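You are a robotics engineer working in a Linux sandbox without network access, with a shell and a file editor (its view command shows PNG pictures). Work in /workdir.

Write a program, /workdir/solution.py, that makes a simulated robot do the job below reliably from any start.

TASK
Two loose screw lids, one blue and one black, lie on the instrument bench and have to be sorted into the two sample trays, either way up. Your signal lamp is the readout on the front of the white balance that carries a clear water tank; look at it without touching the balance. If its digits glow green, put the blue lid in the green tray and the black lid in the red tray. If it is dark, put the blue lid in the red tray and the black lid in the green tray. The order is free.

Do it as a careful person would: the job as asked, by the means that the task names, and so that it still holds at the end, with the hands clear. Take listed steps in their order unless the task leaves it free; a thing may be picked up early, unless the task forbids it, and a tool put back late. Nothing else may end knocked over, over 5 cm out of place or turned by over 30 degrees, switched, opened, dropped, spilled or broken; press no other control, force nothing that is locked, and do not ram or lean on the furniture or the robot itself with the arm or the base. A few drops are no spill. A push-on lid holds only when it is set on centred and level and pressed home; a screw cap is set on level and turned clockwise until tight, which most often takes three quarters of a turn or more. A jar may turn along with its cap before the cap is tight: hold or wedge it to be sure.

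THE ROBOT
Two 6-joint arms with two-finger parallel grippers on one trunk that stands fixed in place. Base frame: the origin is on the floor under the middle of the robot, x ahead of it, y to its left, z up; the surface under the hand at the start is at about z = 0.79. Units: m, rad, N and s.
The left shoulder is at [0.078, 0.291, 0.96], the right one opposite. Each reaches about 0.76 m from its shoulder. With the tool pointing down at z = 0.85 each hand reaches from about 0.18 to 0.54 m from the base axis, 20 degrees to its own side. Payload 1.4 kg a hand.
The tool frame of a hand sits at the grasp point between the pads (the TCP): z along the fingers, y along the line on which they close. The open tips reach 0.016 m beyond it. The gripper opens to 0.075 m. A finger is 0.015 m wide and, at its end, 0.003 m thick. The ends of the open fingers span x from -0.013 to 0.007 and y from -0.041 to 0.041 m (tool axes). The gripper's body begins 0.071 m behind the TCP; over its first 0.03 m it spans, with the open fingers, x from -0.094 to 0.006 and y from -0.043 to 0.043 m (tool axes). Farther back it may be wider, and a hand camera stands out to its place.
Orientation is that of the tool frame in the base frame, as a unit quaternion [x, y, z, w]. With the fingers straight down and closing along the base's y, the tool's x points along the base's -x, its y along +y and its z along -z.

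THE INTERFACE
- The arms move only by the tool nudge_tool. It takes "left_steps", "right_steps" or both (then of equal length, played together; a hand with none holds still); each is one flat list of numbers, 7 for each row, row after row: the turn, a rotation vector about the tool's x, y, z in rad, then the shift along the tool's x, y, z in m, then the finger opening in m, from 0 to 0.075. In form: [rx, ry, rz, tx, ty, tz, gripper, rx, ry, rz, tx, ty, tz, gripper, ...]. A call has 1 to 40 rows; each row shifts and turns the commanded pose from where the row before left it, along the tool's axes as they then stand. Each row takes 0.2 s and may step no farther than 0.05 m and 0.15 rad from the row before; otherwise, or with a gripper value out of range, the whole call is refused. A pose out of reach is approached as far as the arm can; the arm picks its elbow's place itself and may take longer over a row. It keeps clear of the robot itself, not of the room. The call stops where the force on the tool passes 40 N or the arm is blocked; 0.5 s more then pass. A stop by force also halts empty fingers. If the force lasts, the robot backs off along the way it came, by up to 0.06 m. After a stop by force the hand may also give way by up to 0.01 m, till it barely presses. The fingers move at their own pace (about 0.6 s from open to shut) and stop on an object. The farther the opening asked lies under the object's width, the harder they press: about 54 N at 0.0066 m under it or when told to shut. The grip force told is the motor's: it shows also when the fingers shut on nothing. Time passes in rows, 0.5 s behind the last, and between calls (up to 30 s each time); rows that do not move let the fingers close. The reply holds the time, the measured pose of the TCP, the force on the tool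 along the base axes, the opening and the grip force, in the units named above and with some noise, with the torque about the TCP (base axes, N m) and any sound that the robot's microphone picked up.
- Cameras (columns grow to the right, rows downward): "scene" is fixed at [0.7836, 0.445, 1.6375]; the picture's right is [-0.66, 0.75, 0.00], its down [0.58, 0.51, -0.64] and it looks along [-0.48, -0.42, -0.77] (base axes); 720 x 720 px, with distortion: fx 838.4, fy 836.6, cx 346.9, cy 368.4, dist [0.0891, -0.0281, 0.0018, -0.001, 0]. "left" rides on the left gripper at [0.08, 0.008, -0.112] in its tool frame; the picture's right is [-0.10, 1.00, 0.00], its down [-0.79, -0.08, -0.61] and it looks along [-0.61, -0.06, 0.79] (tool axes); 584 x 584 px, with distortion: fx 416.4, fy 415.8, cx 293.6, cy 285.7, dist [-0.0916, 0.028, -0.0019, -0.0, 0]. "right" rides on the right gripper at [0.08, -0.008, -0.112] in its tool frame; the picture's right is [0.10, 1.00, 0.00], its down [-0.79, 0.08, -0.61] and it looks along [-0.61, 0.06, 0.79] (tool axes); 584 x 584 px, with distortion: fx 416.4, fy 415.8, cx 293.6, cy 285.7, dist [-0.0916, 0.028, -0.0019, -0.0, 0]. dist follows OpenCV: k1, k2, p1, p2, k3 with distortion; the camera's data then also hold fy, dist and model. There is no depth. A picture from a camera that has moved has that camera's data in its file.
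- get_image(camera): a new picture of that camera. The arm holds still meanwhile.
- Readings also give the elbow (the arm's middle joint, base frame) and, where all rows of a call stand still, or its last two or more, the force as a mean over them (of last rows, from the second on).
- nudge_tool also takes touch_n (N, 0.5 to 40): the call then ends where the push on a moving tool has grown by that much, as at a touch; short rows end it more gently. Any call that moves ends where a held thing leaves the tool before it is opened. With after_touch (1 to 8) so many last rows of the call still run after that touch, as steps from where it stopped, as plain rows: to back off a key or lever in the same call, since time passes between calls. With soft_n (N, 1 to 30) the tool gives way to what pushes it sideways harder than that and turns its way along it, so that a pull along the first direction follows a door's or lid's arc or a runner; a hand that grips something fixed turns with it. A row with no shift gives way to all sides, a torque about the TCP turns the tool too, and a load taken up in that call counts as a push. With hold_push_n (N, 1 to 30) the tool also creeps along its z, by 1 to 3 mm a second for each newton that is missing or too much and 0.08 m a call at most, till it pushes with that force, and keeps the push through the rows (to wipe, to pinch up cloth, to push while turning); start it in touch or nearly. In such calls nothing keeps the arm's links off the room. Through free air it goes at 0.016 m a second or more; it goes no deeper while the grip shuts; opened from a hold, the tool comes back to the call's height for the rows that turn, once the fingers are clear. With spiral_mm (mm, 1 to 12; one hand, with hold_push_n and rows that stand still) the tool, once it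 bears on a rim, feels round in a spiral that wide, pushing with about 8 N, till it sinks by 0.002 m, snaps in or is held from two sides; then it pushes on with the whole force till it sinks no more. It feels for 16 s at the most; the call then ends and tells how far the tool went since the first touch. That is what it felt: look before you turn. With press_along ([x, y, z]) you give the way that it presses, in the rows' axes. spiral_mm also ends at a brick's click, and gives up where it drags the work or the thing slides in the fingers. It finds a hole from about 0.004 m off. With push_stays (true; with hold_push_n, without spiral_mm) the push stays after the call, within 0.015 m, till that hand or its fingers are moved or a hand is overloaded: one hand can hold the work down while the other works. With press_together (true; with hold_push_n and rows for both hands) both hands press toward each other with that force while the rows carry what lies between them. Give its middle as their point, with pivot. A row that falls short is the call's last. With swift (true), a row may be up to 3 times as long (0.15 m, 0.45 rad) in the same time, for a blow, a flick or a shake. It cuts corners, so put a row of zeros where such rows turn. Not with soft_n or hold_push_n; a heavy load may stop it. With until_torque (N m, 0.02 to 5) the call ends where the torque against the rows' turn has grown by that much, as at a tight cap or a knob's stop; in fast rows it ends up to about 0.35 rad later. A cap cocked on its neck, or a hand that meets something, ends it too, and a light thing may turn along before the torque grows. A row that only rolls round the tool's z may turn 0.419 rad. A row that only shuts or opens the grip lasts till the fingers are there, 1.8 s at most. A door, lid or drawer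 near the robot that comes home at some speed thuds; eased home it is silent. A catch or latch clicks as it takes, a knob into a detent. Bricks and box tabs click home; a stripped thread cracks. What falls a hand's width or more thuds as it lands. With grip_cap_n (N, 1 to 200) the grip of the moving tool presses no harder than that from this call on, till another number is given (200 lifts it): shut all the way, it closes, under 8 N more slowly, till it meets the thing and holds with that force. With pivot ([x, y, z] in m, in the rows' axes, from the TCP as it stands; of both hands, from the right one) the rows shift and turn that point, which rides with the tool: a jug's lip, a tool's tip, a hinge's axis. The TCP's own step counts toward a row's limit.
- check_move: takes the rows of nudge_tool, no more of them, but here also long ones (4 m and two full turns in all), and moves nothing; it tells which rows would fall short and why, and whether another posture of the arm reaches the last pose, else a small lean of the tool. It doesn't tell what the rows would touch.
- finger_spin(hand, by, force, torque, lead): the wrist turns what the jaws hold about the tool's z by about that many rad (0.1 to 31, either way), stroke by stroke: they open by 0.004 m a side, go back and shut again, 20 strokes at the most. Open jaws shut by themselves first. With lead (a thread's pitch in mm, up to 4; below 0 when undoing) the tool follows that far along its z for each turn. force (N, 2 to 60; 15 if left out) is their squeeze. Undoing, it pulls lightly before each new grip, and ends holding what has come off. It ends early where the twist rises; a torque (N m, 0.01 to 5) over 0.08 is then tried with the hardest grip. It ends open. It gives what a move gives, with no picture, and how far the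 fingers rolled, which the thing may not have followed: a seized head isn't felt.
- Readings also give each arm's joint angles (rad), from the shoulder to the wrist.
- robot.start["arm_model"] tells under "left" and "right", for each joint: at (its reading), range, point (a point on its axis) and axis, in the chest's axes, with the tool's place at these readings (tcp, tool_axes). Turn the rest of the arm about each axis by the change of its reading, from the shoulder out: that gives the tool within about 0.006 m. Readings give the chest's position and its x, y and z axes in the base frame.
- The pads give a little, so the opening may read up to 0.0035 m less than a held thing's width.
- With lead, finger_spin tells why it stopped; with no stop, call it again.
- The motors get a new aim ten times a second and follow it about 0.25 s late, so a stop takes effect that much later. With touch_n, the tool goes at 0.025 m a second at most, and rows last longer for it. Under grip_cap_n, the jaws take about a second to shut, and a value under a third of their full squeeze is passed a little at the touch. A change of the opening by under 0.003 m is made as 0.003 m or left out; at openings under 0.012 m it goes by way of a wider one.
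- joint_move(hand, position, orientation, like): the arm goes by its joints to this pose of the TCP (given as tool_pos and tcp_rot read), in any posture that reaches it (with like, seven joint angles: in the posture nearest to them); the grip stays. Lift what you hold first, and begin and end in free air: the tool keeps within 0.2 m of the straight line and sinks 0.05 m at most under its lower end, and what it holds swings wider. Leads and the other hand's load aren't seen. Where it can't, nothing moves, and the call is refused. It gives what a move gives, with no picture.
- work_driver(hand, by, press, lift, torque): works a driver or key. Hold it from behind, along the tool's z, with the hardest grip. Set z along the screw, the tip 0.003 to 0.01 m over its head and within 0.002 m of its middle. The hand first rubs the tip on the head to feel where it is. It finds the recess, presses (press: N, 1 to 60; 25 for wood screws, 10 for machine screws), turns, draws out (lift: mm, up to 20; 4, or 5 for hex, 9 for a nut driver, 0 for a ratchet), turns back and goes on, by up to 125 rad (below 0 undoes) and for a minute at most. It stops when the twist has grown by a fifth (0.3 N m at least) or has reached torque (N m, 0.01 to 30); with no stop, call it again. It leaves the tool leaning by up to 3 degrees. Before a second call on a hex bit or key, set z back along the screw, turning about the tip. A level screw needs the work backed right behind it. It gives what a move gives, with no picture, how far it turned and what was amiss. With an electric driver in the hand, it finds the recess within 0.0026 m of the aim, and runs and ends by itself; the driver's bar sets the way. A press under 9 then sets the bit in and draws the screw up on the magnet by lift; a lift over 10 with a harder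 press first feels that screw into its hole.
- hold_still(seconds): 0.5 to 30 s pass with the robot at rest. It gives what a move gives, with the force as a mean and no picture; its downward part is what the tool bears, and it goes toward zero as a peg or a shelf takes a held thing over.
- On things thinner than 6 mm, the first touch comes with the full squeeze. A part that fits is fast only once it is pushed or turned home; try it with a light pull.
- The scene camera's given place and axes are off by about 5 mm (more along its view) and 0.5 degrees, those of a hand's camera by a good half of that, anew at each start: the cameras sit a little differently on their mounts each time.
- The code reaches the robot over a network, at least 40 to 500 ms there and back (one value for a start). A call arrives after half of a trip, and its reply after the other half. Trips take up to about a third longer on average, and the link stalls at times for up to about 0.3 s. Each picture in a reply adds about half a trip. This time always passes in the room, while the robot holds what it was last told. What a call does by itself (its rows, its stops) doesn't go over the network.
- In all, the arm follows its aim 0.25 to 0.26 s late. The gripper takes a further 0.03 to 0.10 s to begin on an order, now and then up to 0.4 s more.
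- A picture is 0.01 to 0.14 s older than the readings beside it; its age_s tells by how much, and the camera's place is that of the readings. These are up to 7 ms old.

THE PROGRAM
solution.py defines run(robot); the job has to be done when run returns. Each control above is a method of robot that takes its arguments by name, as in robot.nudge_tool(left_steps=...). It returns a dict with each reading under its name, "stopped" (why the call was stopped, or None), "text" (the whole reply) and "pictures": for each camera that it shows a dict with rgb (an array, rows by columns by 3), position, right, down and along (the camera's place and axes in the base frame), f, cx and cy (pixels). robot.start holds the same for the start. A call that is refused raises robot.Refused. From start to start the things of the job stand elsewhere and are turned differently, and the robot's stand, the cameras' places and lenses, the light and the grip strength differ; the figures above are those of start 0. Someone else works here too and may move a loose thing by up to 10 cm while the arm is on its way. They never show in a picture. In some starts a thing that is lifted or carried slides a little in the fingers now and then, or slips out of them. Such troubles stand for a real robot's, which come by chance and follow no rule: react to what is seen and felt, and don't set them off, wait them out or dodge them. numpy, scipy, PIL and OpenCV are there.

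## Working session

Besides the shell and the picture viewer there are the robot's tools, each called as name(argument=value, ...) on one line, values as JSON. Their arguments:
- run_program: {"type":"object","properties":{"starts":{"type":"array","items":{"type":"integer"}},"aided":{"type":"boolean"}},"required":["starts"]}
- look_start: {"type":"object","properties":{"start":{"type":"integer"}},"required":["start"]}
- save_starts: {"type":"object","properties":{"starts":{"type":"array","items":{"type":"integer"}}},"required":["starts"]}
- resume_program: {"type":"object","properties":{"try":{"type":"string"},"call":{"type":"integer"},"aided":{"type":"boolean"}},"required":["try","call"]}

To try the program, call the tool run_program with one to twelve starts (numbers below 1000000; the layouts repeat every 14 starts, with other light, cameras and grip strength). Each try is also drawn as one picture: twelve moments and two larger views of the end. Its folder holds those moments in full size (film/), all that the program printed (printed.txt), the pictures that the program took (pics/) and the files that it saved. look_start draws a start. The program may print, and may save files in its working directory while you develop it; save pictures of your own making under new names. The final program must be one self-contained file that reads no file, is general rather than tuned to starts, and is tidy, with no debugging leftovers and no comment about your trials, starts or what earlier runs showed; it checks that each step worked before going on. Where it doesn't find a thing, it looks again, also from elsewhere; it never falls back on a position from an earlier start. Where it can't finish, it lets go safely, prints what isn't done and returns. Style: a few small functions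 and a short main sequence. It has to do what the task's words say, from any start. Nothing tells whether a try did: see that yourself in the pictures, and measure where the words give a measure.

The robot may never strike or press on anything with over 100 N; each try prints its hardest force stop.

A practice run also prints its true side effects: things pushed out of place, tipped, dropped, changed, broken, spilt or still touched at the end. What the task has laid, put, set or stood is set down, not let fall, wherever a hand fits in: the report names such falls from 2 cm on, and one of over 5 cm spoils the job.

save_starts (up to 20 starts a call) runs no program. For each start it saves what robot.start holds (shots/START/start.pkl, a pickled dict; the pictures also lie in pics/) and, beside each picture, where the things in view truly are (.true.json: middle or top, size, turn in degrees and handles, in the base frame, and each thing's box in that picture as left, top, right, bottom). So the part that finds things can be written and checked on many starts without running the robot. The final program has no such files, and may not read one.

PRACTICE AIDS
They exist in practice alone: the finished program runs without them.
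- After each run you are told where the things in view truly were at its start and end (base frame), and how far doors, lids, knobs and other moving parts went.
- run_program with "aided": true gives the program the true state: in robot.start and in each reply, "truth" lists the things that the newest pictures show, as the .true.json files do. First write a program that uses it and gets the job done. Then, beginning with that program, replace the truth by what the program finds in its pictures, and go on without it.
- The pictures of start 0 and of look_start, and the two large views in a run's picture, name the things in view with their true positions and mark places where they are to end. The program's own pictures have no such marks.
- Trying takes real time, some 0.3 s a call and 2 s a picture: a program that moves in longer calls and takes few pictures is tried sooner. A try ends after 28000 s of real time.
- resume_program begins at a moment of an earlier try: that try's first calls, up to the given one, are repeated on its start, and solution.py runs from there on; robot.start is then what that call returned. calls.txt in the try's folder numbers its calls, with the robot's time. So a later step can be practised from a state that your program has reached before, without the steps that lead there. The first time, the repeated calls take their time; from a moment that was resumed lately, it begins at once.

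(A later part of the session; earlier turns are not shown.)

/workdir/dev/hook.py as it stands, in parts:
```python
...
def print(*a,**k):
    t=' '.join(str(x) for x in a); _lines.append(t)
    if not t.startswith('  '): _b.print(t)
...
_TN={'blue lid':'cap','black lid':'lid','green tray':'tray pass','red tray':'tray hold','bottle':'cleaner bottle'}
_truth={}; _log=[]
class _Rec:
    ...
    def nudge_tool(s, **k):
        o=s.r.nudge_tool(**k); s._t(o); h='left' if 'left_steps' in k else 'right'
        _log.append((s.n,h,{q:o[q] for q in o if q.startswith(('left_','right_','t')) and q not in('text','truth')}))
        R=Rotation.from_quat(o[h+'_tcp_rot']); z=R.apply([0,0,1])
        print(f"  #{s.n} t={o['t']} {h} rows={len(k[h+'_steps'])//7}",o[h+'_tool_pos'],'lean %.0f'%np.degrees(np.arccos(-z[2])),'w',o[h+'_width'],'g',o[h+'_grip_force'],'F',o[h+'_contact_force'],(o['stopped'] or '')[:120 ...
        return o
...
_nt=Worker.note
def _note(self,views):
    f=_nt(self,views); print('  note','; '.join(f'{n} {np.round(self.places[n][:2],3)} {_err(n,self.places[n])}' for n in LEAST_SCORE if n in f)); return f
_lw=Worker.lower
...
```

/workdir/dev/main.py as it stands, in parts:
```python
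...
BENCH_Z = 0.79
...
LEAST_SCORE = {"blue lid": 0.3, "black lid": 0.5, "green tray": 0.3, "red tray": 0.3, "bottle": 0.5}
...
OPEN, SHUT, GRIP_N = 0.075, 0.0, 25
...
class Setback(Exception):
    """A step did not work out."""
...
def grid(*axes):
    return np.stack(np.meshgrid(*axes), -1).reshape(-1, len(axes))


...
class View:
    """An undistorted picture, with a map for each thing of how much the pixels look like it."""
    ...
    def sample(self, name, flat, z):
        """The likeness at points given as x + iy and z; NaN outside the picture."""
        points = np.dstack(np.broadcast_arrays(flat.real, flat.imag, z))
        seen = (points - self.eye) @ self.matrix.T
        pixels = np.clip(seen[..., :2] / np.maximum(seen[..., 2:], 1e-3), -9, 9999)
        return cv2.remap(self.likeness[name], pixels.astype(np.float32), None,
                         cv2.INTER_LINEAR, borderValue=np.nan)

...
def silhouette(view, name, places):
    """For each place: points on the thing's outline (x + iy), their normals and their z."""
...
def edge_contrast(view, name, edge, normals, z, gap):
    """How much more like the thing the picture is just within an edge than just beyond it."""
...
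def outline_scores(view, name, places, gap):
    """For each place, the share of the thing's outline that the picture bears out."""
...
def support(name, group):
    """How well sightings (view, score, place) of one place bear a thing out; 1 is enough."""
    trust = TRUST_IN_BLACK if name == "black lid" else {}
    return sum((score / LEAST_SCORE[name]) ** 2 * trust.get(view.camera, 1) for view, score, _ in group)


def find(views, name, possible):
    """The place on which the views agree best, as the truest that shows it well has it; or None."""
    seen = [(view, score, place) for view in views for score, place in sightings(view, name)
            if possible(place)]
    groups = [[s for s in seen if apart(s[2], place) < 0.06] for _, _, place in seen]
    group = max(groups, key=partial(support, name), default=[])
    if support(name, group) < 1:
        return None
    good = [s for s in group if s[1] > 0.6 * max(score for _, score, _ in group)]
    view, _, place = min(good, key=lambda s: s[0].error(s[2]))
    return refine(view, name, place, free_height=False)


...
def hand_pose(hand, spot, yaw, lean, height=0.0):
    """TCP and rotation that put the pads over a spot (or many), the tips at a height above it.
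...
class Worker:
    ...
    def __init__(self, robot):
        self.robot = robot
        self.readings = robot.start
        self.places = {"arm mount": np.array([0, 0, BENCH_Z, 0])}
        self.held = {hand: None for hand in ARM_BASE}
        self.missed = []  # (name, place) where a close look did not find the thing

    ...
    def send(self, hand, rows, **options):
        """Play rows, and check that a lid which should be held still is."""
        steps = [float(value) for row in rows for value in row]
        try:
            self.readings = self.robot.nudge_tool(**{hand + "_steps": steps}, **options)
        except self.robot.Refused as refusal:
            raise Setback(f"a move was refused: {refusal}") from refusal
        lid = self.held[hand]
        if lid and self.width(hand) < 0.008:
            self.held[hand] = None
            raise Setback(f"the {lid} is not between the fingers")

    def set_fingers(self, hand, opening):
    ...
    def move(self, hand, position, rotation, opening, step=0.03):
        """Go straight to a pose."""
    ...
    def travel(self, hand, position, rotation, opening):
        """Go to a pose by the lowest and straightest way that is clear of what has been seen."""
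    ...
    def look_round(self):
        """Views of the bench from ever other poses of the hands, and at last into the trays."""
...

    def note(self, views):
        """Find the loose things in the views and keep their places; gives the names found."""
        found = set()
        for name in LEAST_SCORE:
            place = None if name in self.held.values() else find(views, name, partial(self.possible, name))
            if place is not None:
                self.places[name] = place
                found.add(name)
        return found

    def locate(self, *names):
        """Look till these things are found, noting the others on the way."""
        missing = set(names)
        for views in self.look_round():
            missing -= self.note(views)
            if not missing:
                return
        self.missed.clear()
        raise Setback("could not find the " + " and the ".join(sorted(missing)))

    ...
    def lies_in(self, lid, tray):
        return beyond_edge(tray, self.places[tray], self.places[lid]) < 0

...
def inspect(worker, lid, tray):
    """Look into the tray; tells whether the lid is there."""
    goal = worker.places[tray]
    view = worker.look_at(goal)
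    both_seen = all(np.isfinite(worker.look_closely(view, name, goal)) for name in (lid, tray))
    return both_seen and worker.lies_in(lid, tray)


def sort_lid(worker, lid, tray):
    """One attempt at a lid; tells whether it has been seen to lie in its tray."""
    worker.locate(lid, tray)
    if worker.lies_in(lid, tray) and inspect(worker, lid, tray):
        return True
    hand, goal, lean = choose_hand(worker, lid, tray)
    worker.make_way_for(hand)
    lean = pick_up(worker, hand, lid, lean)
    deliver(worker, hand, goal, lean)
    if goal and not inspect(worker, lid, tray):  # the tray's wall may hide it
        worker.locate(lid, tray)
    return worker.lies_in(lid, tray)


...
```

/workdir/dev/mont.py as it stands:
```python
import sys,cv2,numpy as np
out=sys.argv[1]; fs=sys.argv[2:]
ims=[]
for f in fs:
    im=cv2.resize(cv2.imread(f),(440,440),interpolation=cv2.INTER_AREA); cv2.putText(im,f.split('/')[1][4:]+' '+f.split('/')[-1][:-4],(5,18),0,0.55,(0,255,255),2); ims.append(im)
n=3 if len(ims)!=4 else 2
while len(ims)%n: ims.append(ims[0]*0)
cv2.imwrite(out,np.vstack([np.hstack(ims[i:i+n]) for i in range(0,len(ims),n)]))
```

run_program(starts=[28,29,31,32,33], aided=true)

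```text
start 28: the program ran to its end; ended at 160 s after 120 calls; force stops 0; side effects: none; picture: runs/013_start28/film.png
truly, at the start (base frame, m): cap middle [0.4, -0.07, 0.803], turned -90.0 degrees; tray pass top [0.599, 0.042, 0.794], turned -71.0 degrees; lid middle [0.39, 0.06, 0.798], turned -90.0 degrees; tray hold top [0.403, 0.312, 0.794], turned 82.0 degrees; sample tray middle [0.403, 0.312, 0.807], turned 82.0 degrees; cleaner bottle middle [0.578, 0.258, 0.874], turned 26.0 degrees; density balance enter button middle [0.536, -0.318, 0.839], slid to -0.0 (shut 0.0, open 0.003); density balance power button middle [0.536, -0.262, 0.839], slid to -0.0 (shut 0.0, open 0.003); sample tray middle [0.599, 0.042, 0.807], turned -71.0 degrees; hard rubber durometer power button middle [0.55, 0.482, 0.837], slid to -0.0 (shut 0.0, open 0.003); fifth instrument bench drawer middle [0.421, 0.145, 0.619], slid to 0.0 (shut 0.0, open 0.36); hard rubber durometer lever middle [0.586, 0.48, 1.097], turned to 0.5 degrees (shut 0.0, open 70.0); gauge block middle [0.68, 0.29, 0.795], turned -90.0 degrees; sixth instrument bench drawer middle [0.421, -0.265, 0.619], slid to 0.0 (shut 0.0, open 0.36); water tank middle [0.66, -0.24, 0.897], turned -90.0 degrees; hard rubber durometer head middle [0.565, 0.54, 1.13], slid to 0.0003 (shut 0.0, open 0.036)
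truly, at the end (base frame, m): cap middle [0.61, 0.047, 0.807], turned -56.0 degrees; tray pass top [0.598, 0.042, 0.794], turned -71.0 degrees; lid middle [0.401, 0.319, 0.802], turned -59.0 degrees; tray hold top [0.403, 0.312, 0.794], turned 82.0 degrees; sample tray middle [0.403, 0.312, 0.807], turned 82.0 degrees; density balance zero button middle [0.536, -0.288, 0.839], slid to -0.0 (shut 0.0, open 0.003); density balance enter button middle [0.536, -0.318, 0.839], slid to -0.0 (shut 0.0, open 0.003); density balance power button middle [0.536, -0.262, 0.839], slid to -0.0 (shut 0.0, open 0.003); cleaner bottle middle [0.578, 0.258, 0.874], turned 26.0 degrees; hard rubber durometer lever middle [0.586, 0.48, 1.097], turned to 0.5 degrees (shut 0.0, open 70.0); hard rubber durometer power button middle [0.55, 0.482, 0.837], slid to -0.0 (shut 0.0, open 0.003); hard rubber durometer head middle [0.565, 0.54, 1.13], slid to 0.0003 (shut 0.0, open 0.036); water tank middle [0.66, -0.24, 0.897], turned -90.0 degrees; sixth instrument bench drawer middle [0.421, -0.265, 0.619], slid to 0.0 (shut 0.0, open 0.36); hard rubber durometer middle [0.6, 0.54, 0.955], turned -90.0 degrees; density balance middle [0.645, -0.24, 0.893], turned -90.0 degrees
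truly, parts that move: density balance enter button slides from 0 (shut) to 3 (open) mm: -0 at the start, -0 to -0 on the way, -0 at the end; density balance power button slides from 0 (shut) to 3 (open) mm: -0 at the start, -0 to -0 on the way, -0 at the end; hard rubber durometer power button slides from 0 (shut) to 3 (open) mm: -0 at the start, -0 to -0 on the way, -0 at the end; fifth instrument bench drawer slides from 0 (shut) to 360 (open) mm: 0 at the start, 0 to 0 on the way, 0 at the end; hard rubber durometer lever turns from 0 (shut) to 70 (open) degrees: 0.5 at the start, 0.5 to 0.5 on the way, 0.5 at the end; sixth instrument bench drawer slides from 0 (shut) to 360 (open) mm: 0 at the start, 0 to 0 on the way, 0 at the end; hard rubber durometer head slides from 0 (shut) to 36 (open) mm: 0.3 at the start, 0.3 to 0.3 on the way, 0.3 at the end; hard rubber durometer zero button slides from 0 (shut) to 3 (open) mm: -0 at the start, -0 to -0 on the way, -0 at the end
The readout glows.
TEST: dropped blue lid at [ 0.44 -0.01  0.89]
Trying again: the blue lid is not between the fingers
TEST: dropped black lid at [0.36 0.22 0.91]
Trying again: the black lid is not between the fingers
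The blue lid is in the green tray.
The black lid is in the red tray.

start 29: the program ran to its end; ended at 166 s after 107 calls; force stops 0; side effects: lab bottle/cap was dropped, not set down; picture: runs/013_start29/film.png
truly, at the start (base frame, m): cap middle [0.35, -0.12, 0.803], turned -90.0 degrees; tray pass top [0.581, -0.082, 0.794], turned 166.0 degrees; lid middle [0.34, 0.01, 0.798], turned -90.0 degrees; tray hold top [0.477, 0.125, 0.794], turned 117.0 degrees; density balance power button middle [0.486, -0.312, 0.839], slid to -0.0 (shut 0.0, open 0.003); sample tray middle [0.477, 0.125, 0.807], turned 117.0 degrees; density balance zero button middle [0.486, -0.338, 0.839], slid to -0.0 (shut 0.0, open 0.003); density balance enter button middle [0.486, -0.368, 0.839], slid to -0.0 (shut 0.0, open 0.003); cleaner bottle middle [0.435, 0.31, 0.874], turned 108.0 degrees; water tank middle [0.61, -0.29, 0.897], turned -90.0 degrees; sample tray middle [0.581, -0.082, 0.807], turned 166.0 degrees; density balance middle [0.595, -0.29, 0.893], turned -90.0 degrees; fifth instrument bench drawer middle [0.371, 0.095, 0.619], slid to 0.0 (shut 0.0, open 0.36); sixth instrument bench drawer middle [0.371, -0.315, 0.619], slid to 0.0 (shut 0.0, open 0.36); gauge block middle [0.63, 0.24, 0.795], turned -90.0 degrees
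truly, at the end (base frame, m): cap middle [0.531, -0.051, 0.807], turned 104.0 degrees; tray pass top [0.581, -0.081, 0.794], turned 166.0 degrees; lid middle [0.466, 0.133, 0.802], turned -55.0 degrees; tray hold top [0.477, 0.125, 0.794], turned 117.0 degrees; cleaner bottle middle [0.435, 0.31, 0.874], turned 108.0 degrees; density balance power button middle [0.486, -0.312, 0.839], slid to -0.0 (shut 0.0, open 0.003); density balance zero button middle [0.486, -0.338, 0.839], slid to -0.0 (shut 0.0, open 0.003); density balance enter button middle [0.486, -0.368, 0.839], slid to -0.0 (shut 0.0, open 0.003); hard rubber durometer lever middle [0.536, 0.43, 1.097], turned to 0.5 degrees (shut 0.0, open 70.0); hard rubber durometer power button middle [0.5, 0.432, 0.837], slid to -0.0 (shut 0.0, open 0.003); hard rubber durometer head middle [0.515, 0.49, 1.13], slid to 0.0003 (shut 0.0, open 0.036); sample tray middle [0.477, 0.125, 0.807], turned 117.0 degrees; water tank middle [0.61, -0.29, 0.897], turned -90.0 degrees; hard rubber durometer middle [0.55, 0.49, 0.955], turned -90.0 degrees; density balance middle [0.595, -0.29, 0.893], turned -90.0 degrees; sixth instrument bench drawer middle [0.371, -0.315, 0.619], slid to 0.0 (shut 0.0, open 0.36)
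truly, parts that move: density balance power button slides from 0 (shut) to 3 (open) mm: -0 at the start, -0 to -0 on the way, -0 at the end; density balance zero button slides from 0 (shut) to 3 (open) mm: -0 at the start, -0 to -0 on the way, -0 at the end; density balance enter button slides from 0 (shut) to 3 (open) mm: -0 at the start, -0 to -0 on the way, -0 at the end; fifth instrument bench drawer slides from 0 (shut) to 360 (open) mm: 0 at the start, 0 to 0 on the way, 0 at the end; sixth instrument bench drawer slides from 0 (shut) to 360 (open) mm: 0 at the start, 0 to 0 on the way, 0 at the end; hard rubber durometer lever turns from 0 (shut) to 70 (open) degrees: 0.5 at the start, 0.5 to 0.5 on the way, 0.5 at the end; hard rubber durometer head slides from 0 (shut) to 36 (open) mm: 0.3 at the start, 0.3 to 0.3 on the way, 0.3 at the end; hard rubber durometer power button slides from 0 (shut) to 3 (open) mm: -0 at the start, -0 to -0 on the way, -0 at the end
The readout glows.
TEST: dropped blue lid at [ 0.51 -0.1   0.91]
Trying again: the blue lid is not between the fingers
TEST: dropped black lid at [0.38 0.09 0.9 ]
Trying again: the black lid is not between the fingers
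The blue lid is in the green tray.
The black lid is in the red tray.

start 31: the program ran to its end; ended at 179 s after 121 calls; force stops 0; side effects: none; picture: runs/013_start31/film.png
truly, at the start (base frame, m): cap middle [0.35, -0.07, 0.803], turned -90.0 degrees; tray pass top [0.602, -0.004, 0.794], turned 10.0 degrees; lid middle [0.34, 0.06, 0.798], turned -90.0 degrees; tray hold top [0.446, 0.196, 0.794], turned -145.0 degrees; sample tray middle [0.446, 0.196, 0.807], turned -145.0 degrees; cleaner bottle middle [0.48, 0.389, 0.874], turned -73.0 degrees; density balance power button middle [0.486, -0.262, 0.839], slid to -0.0 (shut 0.0, open 0.003); density balance zero button middle [0.486, -0.288, 0.839], slid to -0.0 (shut 0.0, open 0.003); gauge block middle [0.63, 0.29, 0.795], turned -90.0 degrees; hard rubber durometer lever middle [0.536, 0.48, 1.097], turned to 0.5 degrees (shut 0.0, open 70.0); fifth instrument bench drawer middle [0.371, 0.145, 0.619], slid to 0.0 (shut 0.0, open 0.36); density balance enter button middle [0.486, -0.318, 0.839], slid to -0.0 (shut 0.0, open 0.003); sample tray middle [0.602, -0.004, 0.807], turned 10.0 degrees; water tank middle [0.61, -0.24, 0.897], turned -90.0 degrees; hard rubber durometer head middle [0.515, 0.54, 1.13], slid to 0.0003 (shut 0.0, open 0.036); hard rubber durometer middle [0.55, 0.54, 0.955], turned -90.0 degrees
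truly, at the end (base frame, m): cap middle [0.593, -0.008, 0.807], turned -77.0 degrees; tray pass top [0.606, -0.002, 0.794], turned 9.0 degrees; lid middle [0.426, 0.18, 0.802], turned -92.0 degrees; tray hold top [0.446, 0.196, 0.794], turned -145.0 degrees; density balance enter button middle [0.486, -0.318, 0.839], slid to -0.0 (shut 0.0, open 0.003); density balance zero button middle [0.486, -0.288, 0.839], slid to -0.0 (shut 0.0, open 0.003); cleaner bottle middle [0.48, 0.389, 0.874], turned -73.0 degrees; density balance power button middle [0.486, -0.262, 0.839], slid to -0.0 (shut 0.0, open 0.003); sample tray middle [0.446, 0.196, 0.807], turned -145.0 degrees; hard rubber durometer lever middle [0.536, 0.48, 1.097], turned to 0.5 degrees (shut 0.0, open 70.0); hard rubber durometer head middle [0.515, 0.54, 1.13], slid to 0.0003 (shut 0.0, open 0.036); water tank middle [0.61, -0.24, 0.897], turned -90.0 degrees; density balance middle [0.595, -0.24, 0.893], turned -90.0 degrees; hard rubber durometer middle [0.55, 0.54, 0.955], turned -90.0 degrees; sixth instrument bench drawer middle [0.371, -0.265, 0.619], slid to 0.0 (shut 0.0, open 0.36); hard rubber durometer zero button middle [0.5, 0.598, 0.838], slid to -0.0 (shut 0.0, open 0.003)
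truly, parts that move: density balance power button slides from 0 (shut) to 3 (open) mm: -0 at the start, -0 to -0 on the way, -0 at the end; density balance zero button slides from 0 (shut) to 3 (open) mm: -0 at the start, -0 to -0 on the way, -0 at the end; hard rubber durometer lever turns from 0 (shut) to 70 (open) degrees: 0.5 at the start, 0.5 to 0.5 on the way, 0.5 at the end; fifth instrument bench drawer slides from 0 (shut) to 360 (open) mm: 0 at the start, 0 to 0 on the way, 0 at the end; density balance enter button slides from 0 (shut) to 3 (open) mm: -0 at the start, -0 to -0 on the way, -0 at the end; hard rubber durometer head slides from 0 (shut) to 36 (open) mm: 0.3 at the start, 0.3 to 0.3 on the way, 0.3 at the end; hard rubber durometer zero button slides from 0 (shut) to 3 (open) mm: -0 at the start, -0 to -0 on the way, -0 at the end; sixth instrument bench drawer slides from 0 (shut) to 360 (open) mm: 0 at the start, 0 to 0 on the way, 0 at the end
The readout glows.
TEST: dropped blue lid at [0.44 0.01 0.9 ]
Trying again: the blue lid is not between the fingers
TEST: dropped black lid at [0.36 0.16 0.9 ]
Trying again: the black lid is not between the fingers
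The blue lid is in the green tray.
The black lid is in the red tray.

start 32: the program ran to its end; ended at 187 s after 136 calls; force stops 0; side effects: none; picture: runs/013_start32/film.png
truly, at the start (base frame, m): cap middle [0.35, -0.17, 0.803], turned -90.0 degrees; tray pass top [0.643, -0.047, 0.794], turned -57.0 degrees; lid middle [0.34, -0.04, 0.798], turned -90.0 degrees; tray hold top [0.356, 0.234, 0.794], turned 19.0 degrees; sample tray middle [0.356, 0.234, 0.807], turned 19.0 degrees; hard rubber durometer power button middle [0.5, 0.382, 0.837], slid to -0.0 (shut 0.0, open 0.003); hard rubber durometer lever middle [0.536, 0.38, 1.097], turned to 0.5 degrees (shut 0.0, open 70.0); fifth instrument bench drawer middle [0.371, 0.045, 0.619], slid to 0.0 (shut 0.0, open 0.36); gauge block middle [0.63, 0.19, 0.795], turned -90.0 degrees; density balance power button middle [0.486, -0.362, 0.839], slid to -0.0 (shut 0.0, open 0.003); cleaner bottle middle [0.628, 0.3, 0.874], turned 9.0 degrees; density balance zero button middle [0.486, -0.388, 0.839], slid to -0.0 (shut 0.0, open 0.003); sample tray middle [0.643, -0.047, 0.807], turned -57.0 degrees; hard rubber durometer head middle [0.515, 0.44, 1.13], slid to 0.0003 (shut 0.0, open 0.036); density balance enter button middle [0.486, -0.418, 0.839], slid to -0.0 (shut 0.0, open 0.003); hard rubber durometer middle [0.55, 0.44, 0.955], turned -90.0 degrees
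truly, at the end (base frame, m): cap middle [0.652, -0.046, 0.807], turned -36.0 degrees; tray pass top [0.644, -0.047, 0.794], turned -57.0 degrees; lid middle [0.358, 0.237, 0.802], turned -103.0 degrees; tray hold top [0.36, 0.235, 0.794], turned 19.0 degrees; sample tray middle [0.36, 0.235, 0.807], turned 19.0 degrees; hard rubber durometer lever middle [0.536, 0.38, 1.097], turned to 0.5 degrees (shut 0.0, open 70.0); density balance power button middle [0.486, -0.362, 0.839], slid to -0.0 (shut 0.0, open 0.003); density balance zero button middle [0.486, -0.388, 0.839], slid to -0.0 (shut 0.0, open 0.003); hard rubber durometer head middle [0.515, 0.44, 1.13], slid to 0.0003 (shut 0.0, open 0.036); hard rubber durometer power button middle [0.5, 0.382, 0.837], slid to -0.0 (shut 0.0, open 0.003); density balance enter button middle [0.486, -0.418, 0.839], slid to -0.0 (shut 0.0, open 0.003); hard rubber durometer middle [0.55, 0.44, 0.955], turned -90.0 degrees; hard rubber durometer zero button middle [0.5, 0.498, 0.838], slid to -0.0 (shut 0.0, open 0.003); water tank middle [0.61, -0.34, 0.897], turned -90.0 degrees; cleaner bottle middle [0.628, 0.3, 0.874], turned 9.0 degrees; density balance middle [0.595, -0.34, 0.893], turned -90.0 degrees
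truly, parts that move: hard rubber durometer power button slides from 0 (shut) to 3 (open) mm: -0 at the start, -0 to -0 on the way, -0 at the end; hard rubber durometer lever turns from 0 (shut) to 70 (open) degrees: 0.5 at the start, 0.5 to 0.5 on the way, 0.5 at the end; fifth instrument bench drawer slides from 0 (shut) to 360 (open) mm: 0 at the start, 0 to 0 on the way, 0 at the end; density balance power button slides from 0 (shut) to 3 (open) mm: -0 at the start, -0 to -0 on the way, -0 at the end; density balance zero button slides from 0 (shut) to 3 (open) mm: -0 at the start, -0 to -0 on the way, -0 at the end; hard rubber durometer head slides from 0 (shut) to 36 (open) mm: 0.3 at the start, 0.3 to 0.3 on the way, 0.3 at the end; density balance enter button slides from 0 (shut) to 3 (open) mm: -0 at the start, -0 to -0 on the way, -0 at the end; hard rubber durometer zero button slides from 0 (shut) to 3 (open) mm: -0 at the start, -0 to -0 on the way, -0 at the end
The readout glows.
TEST: dropped blue lid at [ 0.56 -0.09  0.91]
Trying again: the blue lid is not between the fingers
TEST: dropped black lid at [0.31 0.17 0.91]
Trying again: the black lid is not between the fingers
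The blue lid is in the green tray.
The black lid is in the red tray.

start 33: the program ran to its end; ended at 521 s after 345 calls; force stops 0; side effects: spirit bottle/cap was dropped, not set down; picture: runs/013_start33/film.png
truly, at the start (base frame, m): cap middle [0.45, -0.12, 0.803], turned -90.0 degrees; tray pass top [0.623, -0.067, 0.794], turned -67.0 degrees; lid middle [0.44, 0.01, 0.798], turned -90.0 degrees; tray hold top [0.59, 0.162, 0.794], turned 173.0 degrees; cleaner bottle middle [0.528, 0.312, 0.874], turned -172.0 degrees; sample tray middle [0.59, 0.162, 0.807], turned 173.0 degrees; density balance enter button middle [0.586, -0.368, 0.839], slid to -0.0 (shut 0.0, open 0.003); density balance zero button middle [0.586, -0.338, 0.839], slid to -0.0 (shut 0.0, open 0.003); density balance power button middle [0.586, -0.312, 0.839], slid to -0.0 (shut 0.0, open 0.003); fifth instrument bench drawer middle [0.471, 0.095, 0.619], slid to 0.0 (shut 0.0, open 0.36); sample tray middle [0.623, -0.067, 0.807], turned -67.0 degrees; sixth instrument bench drawer middle [0.471, -0.315, 0.619], slid to 0.0 (shut 0.0, open 0.36)
truly, at the end (base frame, m): cap middle [0.629, -0.068, 0.807], turned -89.0 degrees; tray pass top [0.623, -0.067, 0.794], turned -67.0 degrees; lid middle [0.537, 0.152, 0.802], turned -51.0 degrees; tray hold top [0.59, 0.162, 0.794], turned 173.0 degrees; cleaner bottle middle [0.528, 0.312, 0.874], turned -172.0 degrees; density balance power button middle [0.586, -0.312, 0.839], slid to -0.0 (shut 0.0, open 0.003); density balance zero button middle [0.586, -0.338, 0.839], slid to -0.0 (shut 0.0, open 0.003); density balance enter button middle [0.586, -0.368, 0.839], slid to -0.0 (shut 0.0, open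 0.003); hard rubber durometer lever middle [0.636, 0.43, 1.097], turned to 0.5 degrees (shut 0.0, open 70.0); hard rubber durometer head middle [0.615, 0.49, 1.13], slid to 0.0003 (shut 0.0, open 0.036); sample tray middle [0.59, 0.162, 0.807], turned 173.0 degrees; sixth instrument bench drawer middle [0.471, -0.315, 0.619], slid to 0.0 (shut 0.0, open 0.36); hard rubber durometer middle [0.65, 0.49, 0.955], turned -90.0 degrees; water tank middle [0.71, -0.29, 0.897], turned -90.0 degrees
truly, parts that move: density balance enter button slides from 0 (shut) to 3 (open) mm: -0 at the start, -0 to -0 on the way, -0 at the end; density balance zero button slides from 0 (shut) to 3 (open) mm: -0 at the start, -0 to -0 on the way, -0 at the end; density balance power button slides from 0 (shut) to 3 (open) mm: -0 at the start, -0 to -0 on the way, -0 at the end; fifth instrument bench drawer slides from 0 (shut) to 360 (open) mm: 0 at the start, 0 to 0 on the way, 0 at the end; sixth instrument bench drawer slides from 0 (shut) to 360 (open) mm: 0 at the start, 0 to 0 on the way, 0 at the end; hard rubber durometer lever turns from 0 (shut) to 70 (open) degrees: 0.5 at the start, 0.5 to 0.5 on the way, 0.5 at the end; hard rubber durometer head slides from 0 (shut) to 36 (open) mm: 0.3 at the start, 0.3 to 0.3 on the way, 0.3 at the end; hard rubber durometer power button slides from 0 (shut) to 3 (open) mm: -0 at the start, -0 to -0 on the way, -0 at the end
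The readout glows.
TEST: dropped blue lid at [ 0.48 -0.12  0.91]
Trying again: the blue lid is not between the fingers
TEST: dropped black lid at [0.52 0.17 0.91]
Trying again: the black lid is not between the fingers
Trying again: could not find the black lid
Trying again: no hand can get at the black lid
Trying again: could not find the black lid
Trying again: no hand can get at the black lid
Trying again: could not find the black lid
Trying again: could not find the black lid
Trying again: could not find the black lid
Trying again: no hand can get at the black lid
Trying again: could not find the black lid
The blue lid is in the green tray.
Not done: the black lid is not in the red tray.
```

```bash
cd /workdir && sed -n '/dropped black/,$p' runs/013_start33/log.txt | grep -E "note|look .* black|Trying|lower|in tray|plan" | sed -E 's/(blue lid|green tray|red tray|bottle) \[[^]]*\] err mm \[[^]]*\];? ?//g' | cut -c1-110 | head -40; ls runs/013_start33/pics/*.png | xargs -n1 basename | sed -n 24,56p | tr '\n' ' '
```

```text
Trying again: the black lid is not between the fingers
  note 
  note 
  note 
  note 
  note 
  plan left 1 cost 0.00 [0.4744 0.0202 0.83  ] yaw 0 lean 25
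  plan right 1 cost 0.69 [ 0.5238 -0.1131  0.83  ] yaw 0 lean 25
  note 
  plan left 1 cost 3.52 [0.5343 0.1702 0.83  ] yaw 75 lean 35
  plan right 1 cost 0.00 [0.4441 0.0202 0.83  ] yaw 0 lean 25
  note 
Trying again: could not find the black lid
  note 
  note 
  note 
  note black lid [ 0.708 -0.05 ] err mm [ 171 -202   -4] tilt 180; 
  plan left 77 cost 0.86 [0.5842 0.1567 0.794 ] yaw 0 lean 20
  plan left 1 cost inf [ 0.7075 -0.05    0.79  ] yaw -90 lean 0
  plan right 77 cost 11.47 [0.5644 0.1592 0.794 ] yaw 15 lean 50
  plan right 1 cost inf [ 0.7075 -0.05    0.79  ] yaw -90 lean 0
  plan left 275 cost 0.00 [ 0.38 -0.    0.79] yaw 0 lean 15
  plan left 1 cost inf [ 0.7075 -0.05    0.79  ] yaw -90 lean 0
  plan right 275 cost 0.00 [ 0.38 -0.    0.79] yaw 0 lean 15
  plan right 1 cost inf [ 0.7075 -0.05    0.79  ] yaw -90 lean 0
Trying again: no hand can get at the black lid
  note 
  note 
  note 
  note 
  note 
  plan left 1 cost 0.00 [0.4744 0.0202 0.83  ] yaw 0 lean 25
  plan right 1 cost 0.66 [ 0.5236 -0.1127  0.83  ] yaw 0 lean 25
  note 
  plan left 1 cost 3.52 [0.5342 0.1705 0.83  ] yaw 75 lean 35
  plan right 1 cost 0.00 [0.4439 0.0203 0.83  ] yaw 0 lean 25
  note 
Trying again: could not find the black lid
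  note 
  note 
075_right.png 078_scene.png 079_right.png 080_left.png 083_left.png 085_left.png 094_left.png 101_left.png 109_scene.png 110_right.png 111_left.png 116_scene.png 117_right.png 118_left.png 122_scene.png 123_right.png 124_left.png 128_scene.png 129_right.png 130_left.png 134_scene.png 135_right.png 136_left.png 141_left.png 146_right.png 148_scene.png 149_right.png 150_left.png 153_scene.png 154_right.png 155_left.png 158_scene.png 159_right.png 
```

```bash
cd /workdir && python dev/mont.py dev/m1.png runs/013_start33/pics/{109_scene,110_right,111_left,124_left,141_left,146_right}.png; grep -l tilt runs/013*/log.txt; grep -h tilt runs/013_start{28,29,31,32}/log.txt | grep look | cut -c1-120
```

```text
runs/013_start29/log.txt
runs/013_start32/log.txt
runs/013_start33/log.txt
  look left blue lid 41 [ 0.5425 -0.0581  0.7749  0.    ] err mm [ 11  -7 -19] tilt 180 rel [  79.  -61. -137.]
  look left blue lid 148 [ 0.5115 -0.0146  0.7945  0.    ] err mm [-19  36   0] tilt 180 rel [ 104. -173. -117.]
  look left blue lid None [ 0.5257 -0.0497  0.79    0.    ] err mm [-5  1 -4] tilt 180 rel [ 115. -203. -126.]
  look right blue lid 3 [ 0.5529 -0.0877  0.7902  0.    ] err mm [-2  0  0] tilt 180 rel [ -2.   2. -81.]
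  look right blue lid 1 [ 0.5538 -0.0865  0.7887  0.    ] err mm [-1  2 -1] tilt 180 rel [ -1.   0. -62.]
  look right blue lid 0 [ 0.5535 -0.0866  0.7884  0.    ] err mm [-2  1 -2] tilt 180 rel [  1.  -0. -15.]
  look right blue lid 16 [ 0.6609 -0.0426  0.7892  0.    ] err mm [ 9  3 -5] tilt 180 rel [ 143.   58. -124.]
  look left blue lid None [ 0.6525 -0.0465  0.79    0.    ] err mm [ 1  0 -4] tilt 180 rel [ 363. -299. -122.]
  look right blue lid None [ 0.6527 -0.0465  0.79    0.    ] err mm [ 1 -1 -4] tilt 180 rel [ 350. -185. -121.]
```

View /workdir/dev/m1.png

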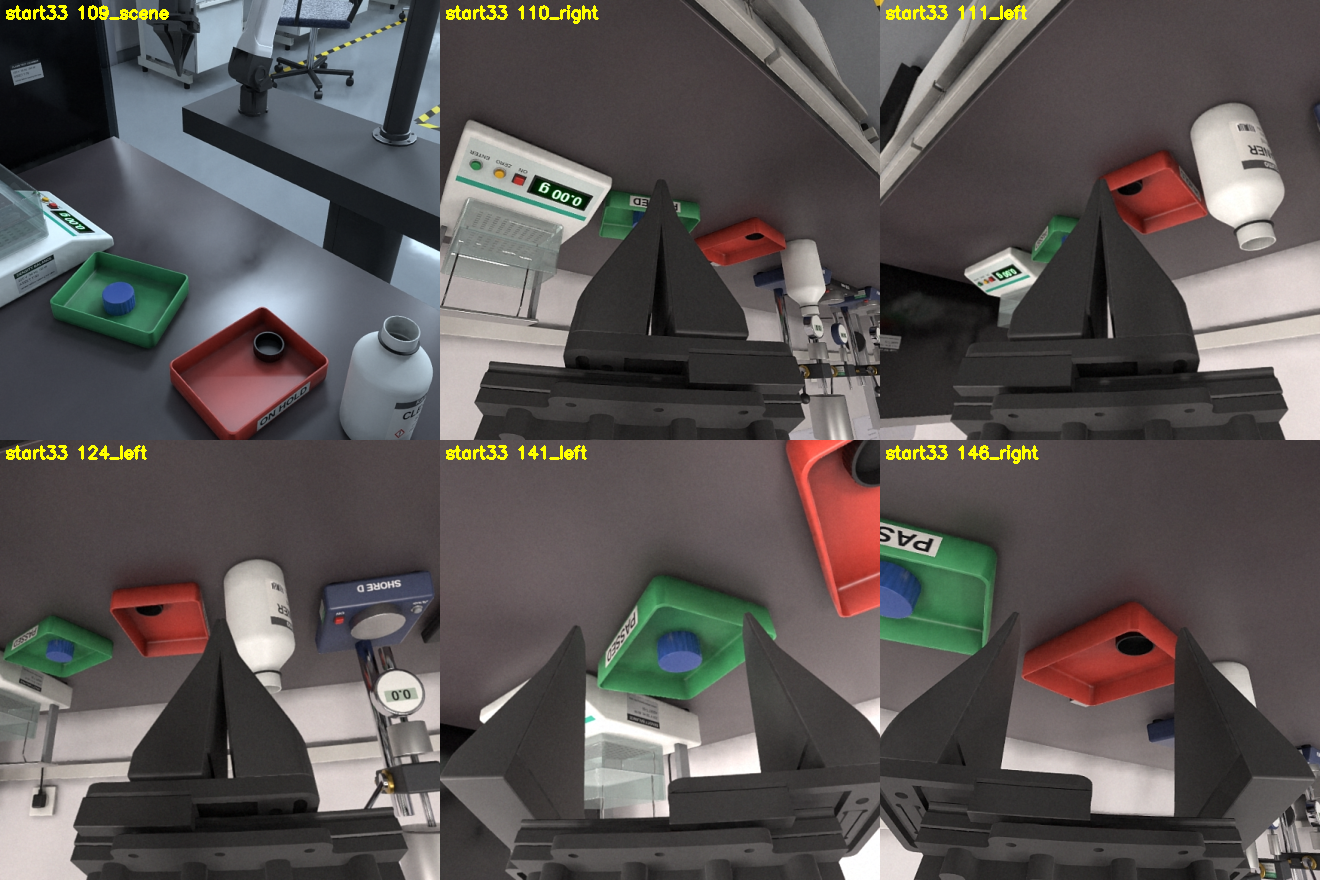

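```bash
cd /workdir && cat > dev/comp.py <<'E'
import sys,json,cv2,numpy as np; sys.path.insert(0,'/workdir/dev')
import main as M
np.set_printoptions(suppress=True,precision=2,linewidth=220)
d=sys.argv[1]; t=np.array([float(x) for x in sys.argv[2].split(',')]); tiles=[]
for n in sys.argv[3:]:
    j=json.load(open(f'{d}/pics/{n}.json')); j['rgb']=np.ascontiguousarray(cv2.imread(f'{d}/pics/{n}.png')[:,:,::-1]); cam=n.split('_')[1]
    v=M.View({'pictures':{cam:j}},cam)
    places=M.grid(np.arange(t[0]-.08,t[0]+.08,.004),np.arange(t[1]-.08,t[1]+.08,.004),[M.BENCH_Z],[0])
    S=M.outline_scores(v,'black lid',places,.00315); p=places[S.argmax()]
    e,nn,z=M.silhouette(v,'black lid',p[None]); top=p[2]+.016
    print(n,round(S.max(),2),p[:2]); print('  contrast',M.edge_contrast(v,'black lid',e,nn,z,.00315)[0][::2]); sh=v.sample('shade',e-.008*nn,top)[0]
    print('  top',np.round(np.exp(sh[::2])-8),'std',sh.std(),'colour',v.sample('colour',e-.008*nn,top).mean(),'out',np.exp(np.median(v.sample('shade',e+.004*nn,z))))
    im=(np.clip((np.exp(v.log_rgb)-8)/255,0,1)**0.6*255).astype(np.uint8)[:,:,::-1]
    q=(np.c_[e[0].real,e[0].imag,z[0]]-v.eye)@v.matrix.T; q=q[:,:2]/q[:,2:]; c=q.mean(0); s=220/(2.2*np.ptp(q,axis=0).max())
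    T=cv2.warpAffine(np.ascontiguousarray(im),np.array([[s,0,110-s*c[0]],[0,s,110-s*c[1]]]),(220,220))
    for a in (q-c)*s+110: cv2.circle(T,tuple(int(x) for x in a),1,(0,255,255),-1)
    tiles.append(T)
cv2.imwrite('dev/m1.png',np.hstack(tiles))
E
python dev/comp.py runs/013_start33 0.537,0.152 109_scene 110_right 111_left 124_left 146_right
```

```text
109_scene 0.57 [0.53 0.14]
  contrast [1.  1.  1.  1.  1.  1.  1.  1.  1.  1.  1.  1.  1.  1.  1.  0.8]
  top [67. 84. 79. 49. 13.  3.  3.  2.  3.  3.  2.  3.  2.  3. 11. 25.] std 0.8345338 colour 0.10698861 out 53.905483
110_right 0.16 [0.49 0.23]
  contrast [ 1.    1.    0.25  0.86  0.7  -0.03  0.09 -0.07  0.08  0.01 -0.01  0.    0.19 -0.27  1.    0.8 ]
  top [61. 56. 53. 55. 57. 62. 65. 70. 71. 72. 72. 69. 67. 64. 70. 71.] std 0.09030705 colour 0.13153654 out 81.567665
111_left 0.32 [0.57 0.08]
  contrast [-0.03  0.68  1.    1.    1.   -0.01 -0.17  0.59  1.    0.13  1.    0.37  0.07  0.03  0.27  0.07]
  top [50. 50. 49. 50. 52. 55. 51. 49. 50. 52. 51. 51. 49. 48. 50. 54.] std 0.032577906 colour 0.0 out 63.196796
124_left 0.1 [0.58 0.14]
  contrast [ 1.    1.    1.    0.04  0.04 -0.11 -0.07 -0.19 -0.19 -0.17 -0.07  1.    1.    1.    1.    1.  ]
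  top [13. 11. 12. 11. 12. 12. 35. 73. 71. 36.  9.  6.  5.  7. 10. 12.] std 0.5582863 colour 0.35214487 out 134.94112
146_right 0.39 [0.56 0.19]
  contrast [ 1.    1.    1.    1.    1.    1.    1.   -0.07 -0.06 -0.01  0.43  0.21  0.68  1.    1.    1.  ]
  top [11. 12. 13. 11.  9.  8.  7.  7.  8.  7. 10.  9.  8.  8. 10. 10.] std 0.120801225 colour 0.13018146 out 157.93481
```

View /workdir/dev/m1.png

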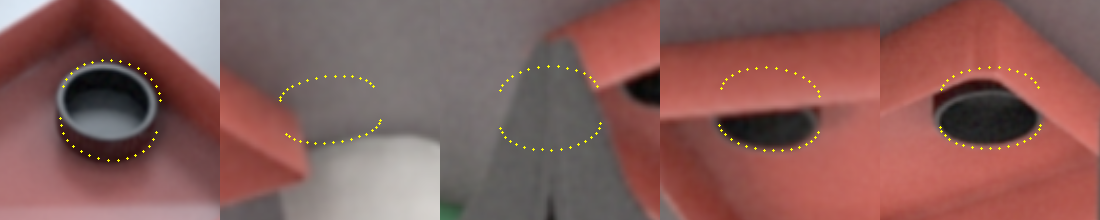

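```bash
cd /workdir && python - <<'E'
s=open('dev/main.py').read()
def rep(a,b):
    global s
    assert s.count(a)==1,a
    s=s.replace(a,b)
rep('''        self.missed = []  #''','''        self.fallen = set()  # lids that have left the fingers and are yet to be taken up again
        self.missed = []  #''')
rep('''            self.held[hand] = None
            raise Setback(f"the {lid} is not between''','''            self.held[hand] = None
            self.fallen.add(lid)
            raise Setback(f"the {lid} is not between''')
rep('''    if worker.lies_in(lid, tray) and inspect(worker, lid, tray):
        return True
''','''    if lid in worker.fallen:  # even if it fell into its tray, it is set down properly
        worker.fallen.remove(lid)
    elif worker.lies_in(lid, tray) and inspect(worker, lid, tray):
        return True
''')
rep('''def find(views, name, possible):''','''def find(views, name, possible, enough=1):''')
rep('''    if support(name, group) < 1:''','''    if support(name, group) < enough:''')
rep('''bear a thing out; 1 is enough."""''','''bear a thing out; 1 is a fair proof."""''')
rep('''    def note(self, views):''','''    def note(self, views, enough=1):''')
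rep('''        for name in LEAST_SCORE:
            place = None if name in self.held.values() else find(views, name, partial(self.possible, name))
            if place is not None:''','''        for name in (name for name in LEAST_SCORE if name not in self.held.values()):
            place = find(views, name, partial(self.possible, name), enough)
            if place is not None:''')
rep('''        """Look till these things are found, noting the others on the way."""
        missing = set(names)
        for views in self.look_round():
            missing -= self.note(views)
''','''        """Look till these things are found, on ever fainter signs, noting the others on the way."""
        missing = set(names)
        for count, views in enumerate(self.look_round()):
            missing -= self.note(views, enough=0.78 ** count)
''')
open('dev/main.py','w').write(s)
h=open('dev/hook.py').read().replace('def _note(self,views):\n    f=_nt(self,views)','def _note(self,views,**k):\n    f=_nt(self,views,**k)'); open('dev/hook.py','w').write(h)
E
cat > dev/flip.py <<'E'
# test of the recovery: each lid is let go tilted till it lands another way up
_count={}; _dl=deliver
def deliver(w,hand,tray,lean):
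    lid=w.held[hand]
    if not _truth[_TN[lid]].get('tilt') and _count.get(lid,0)<(3 if lid=='black lid' else 1):
        _count[lid]=_count.get(lid,0)+1
        spot=np.array([0.44,-0.05 if hand=='right' else 0.03,BENCH_Z]); w.travel(hand,*hand_pose(hand,spot,0,lean,0.1),SHUT)
        w.move(hand,*hand_pose(hand,spot,0,90,0.09),SHUT)
        w.readings=w.robot.nudge_tool(**{hand+'_steps':[0.,0,0,0,0,0,0.06]*3}); print('TEST: dropped',lid)
        w.move(hand,*hand_pose(hand,spot,0,35,0.1),SHUT)
    return _dl(w,hand,tray,lean)
E
cat dev/main.py dev/hook.py dev/flip.py > solution.py; python -c "import solution"
```

```text
(no output)
```

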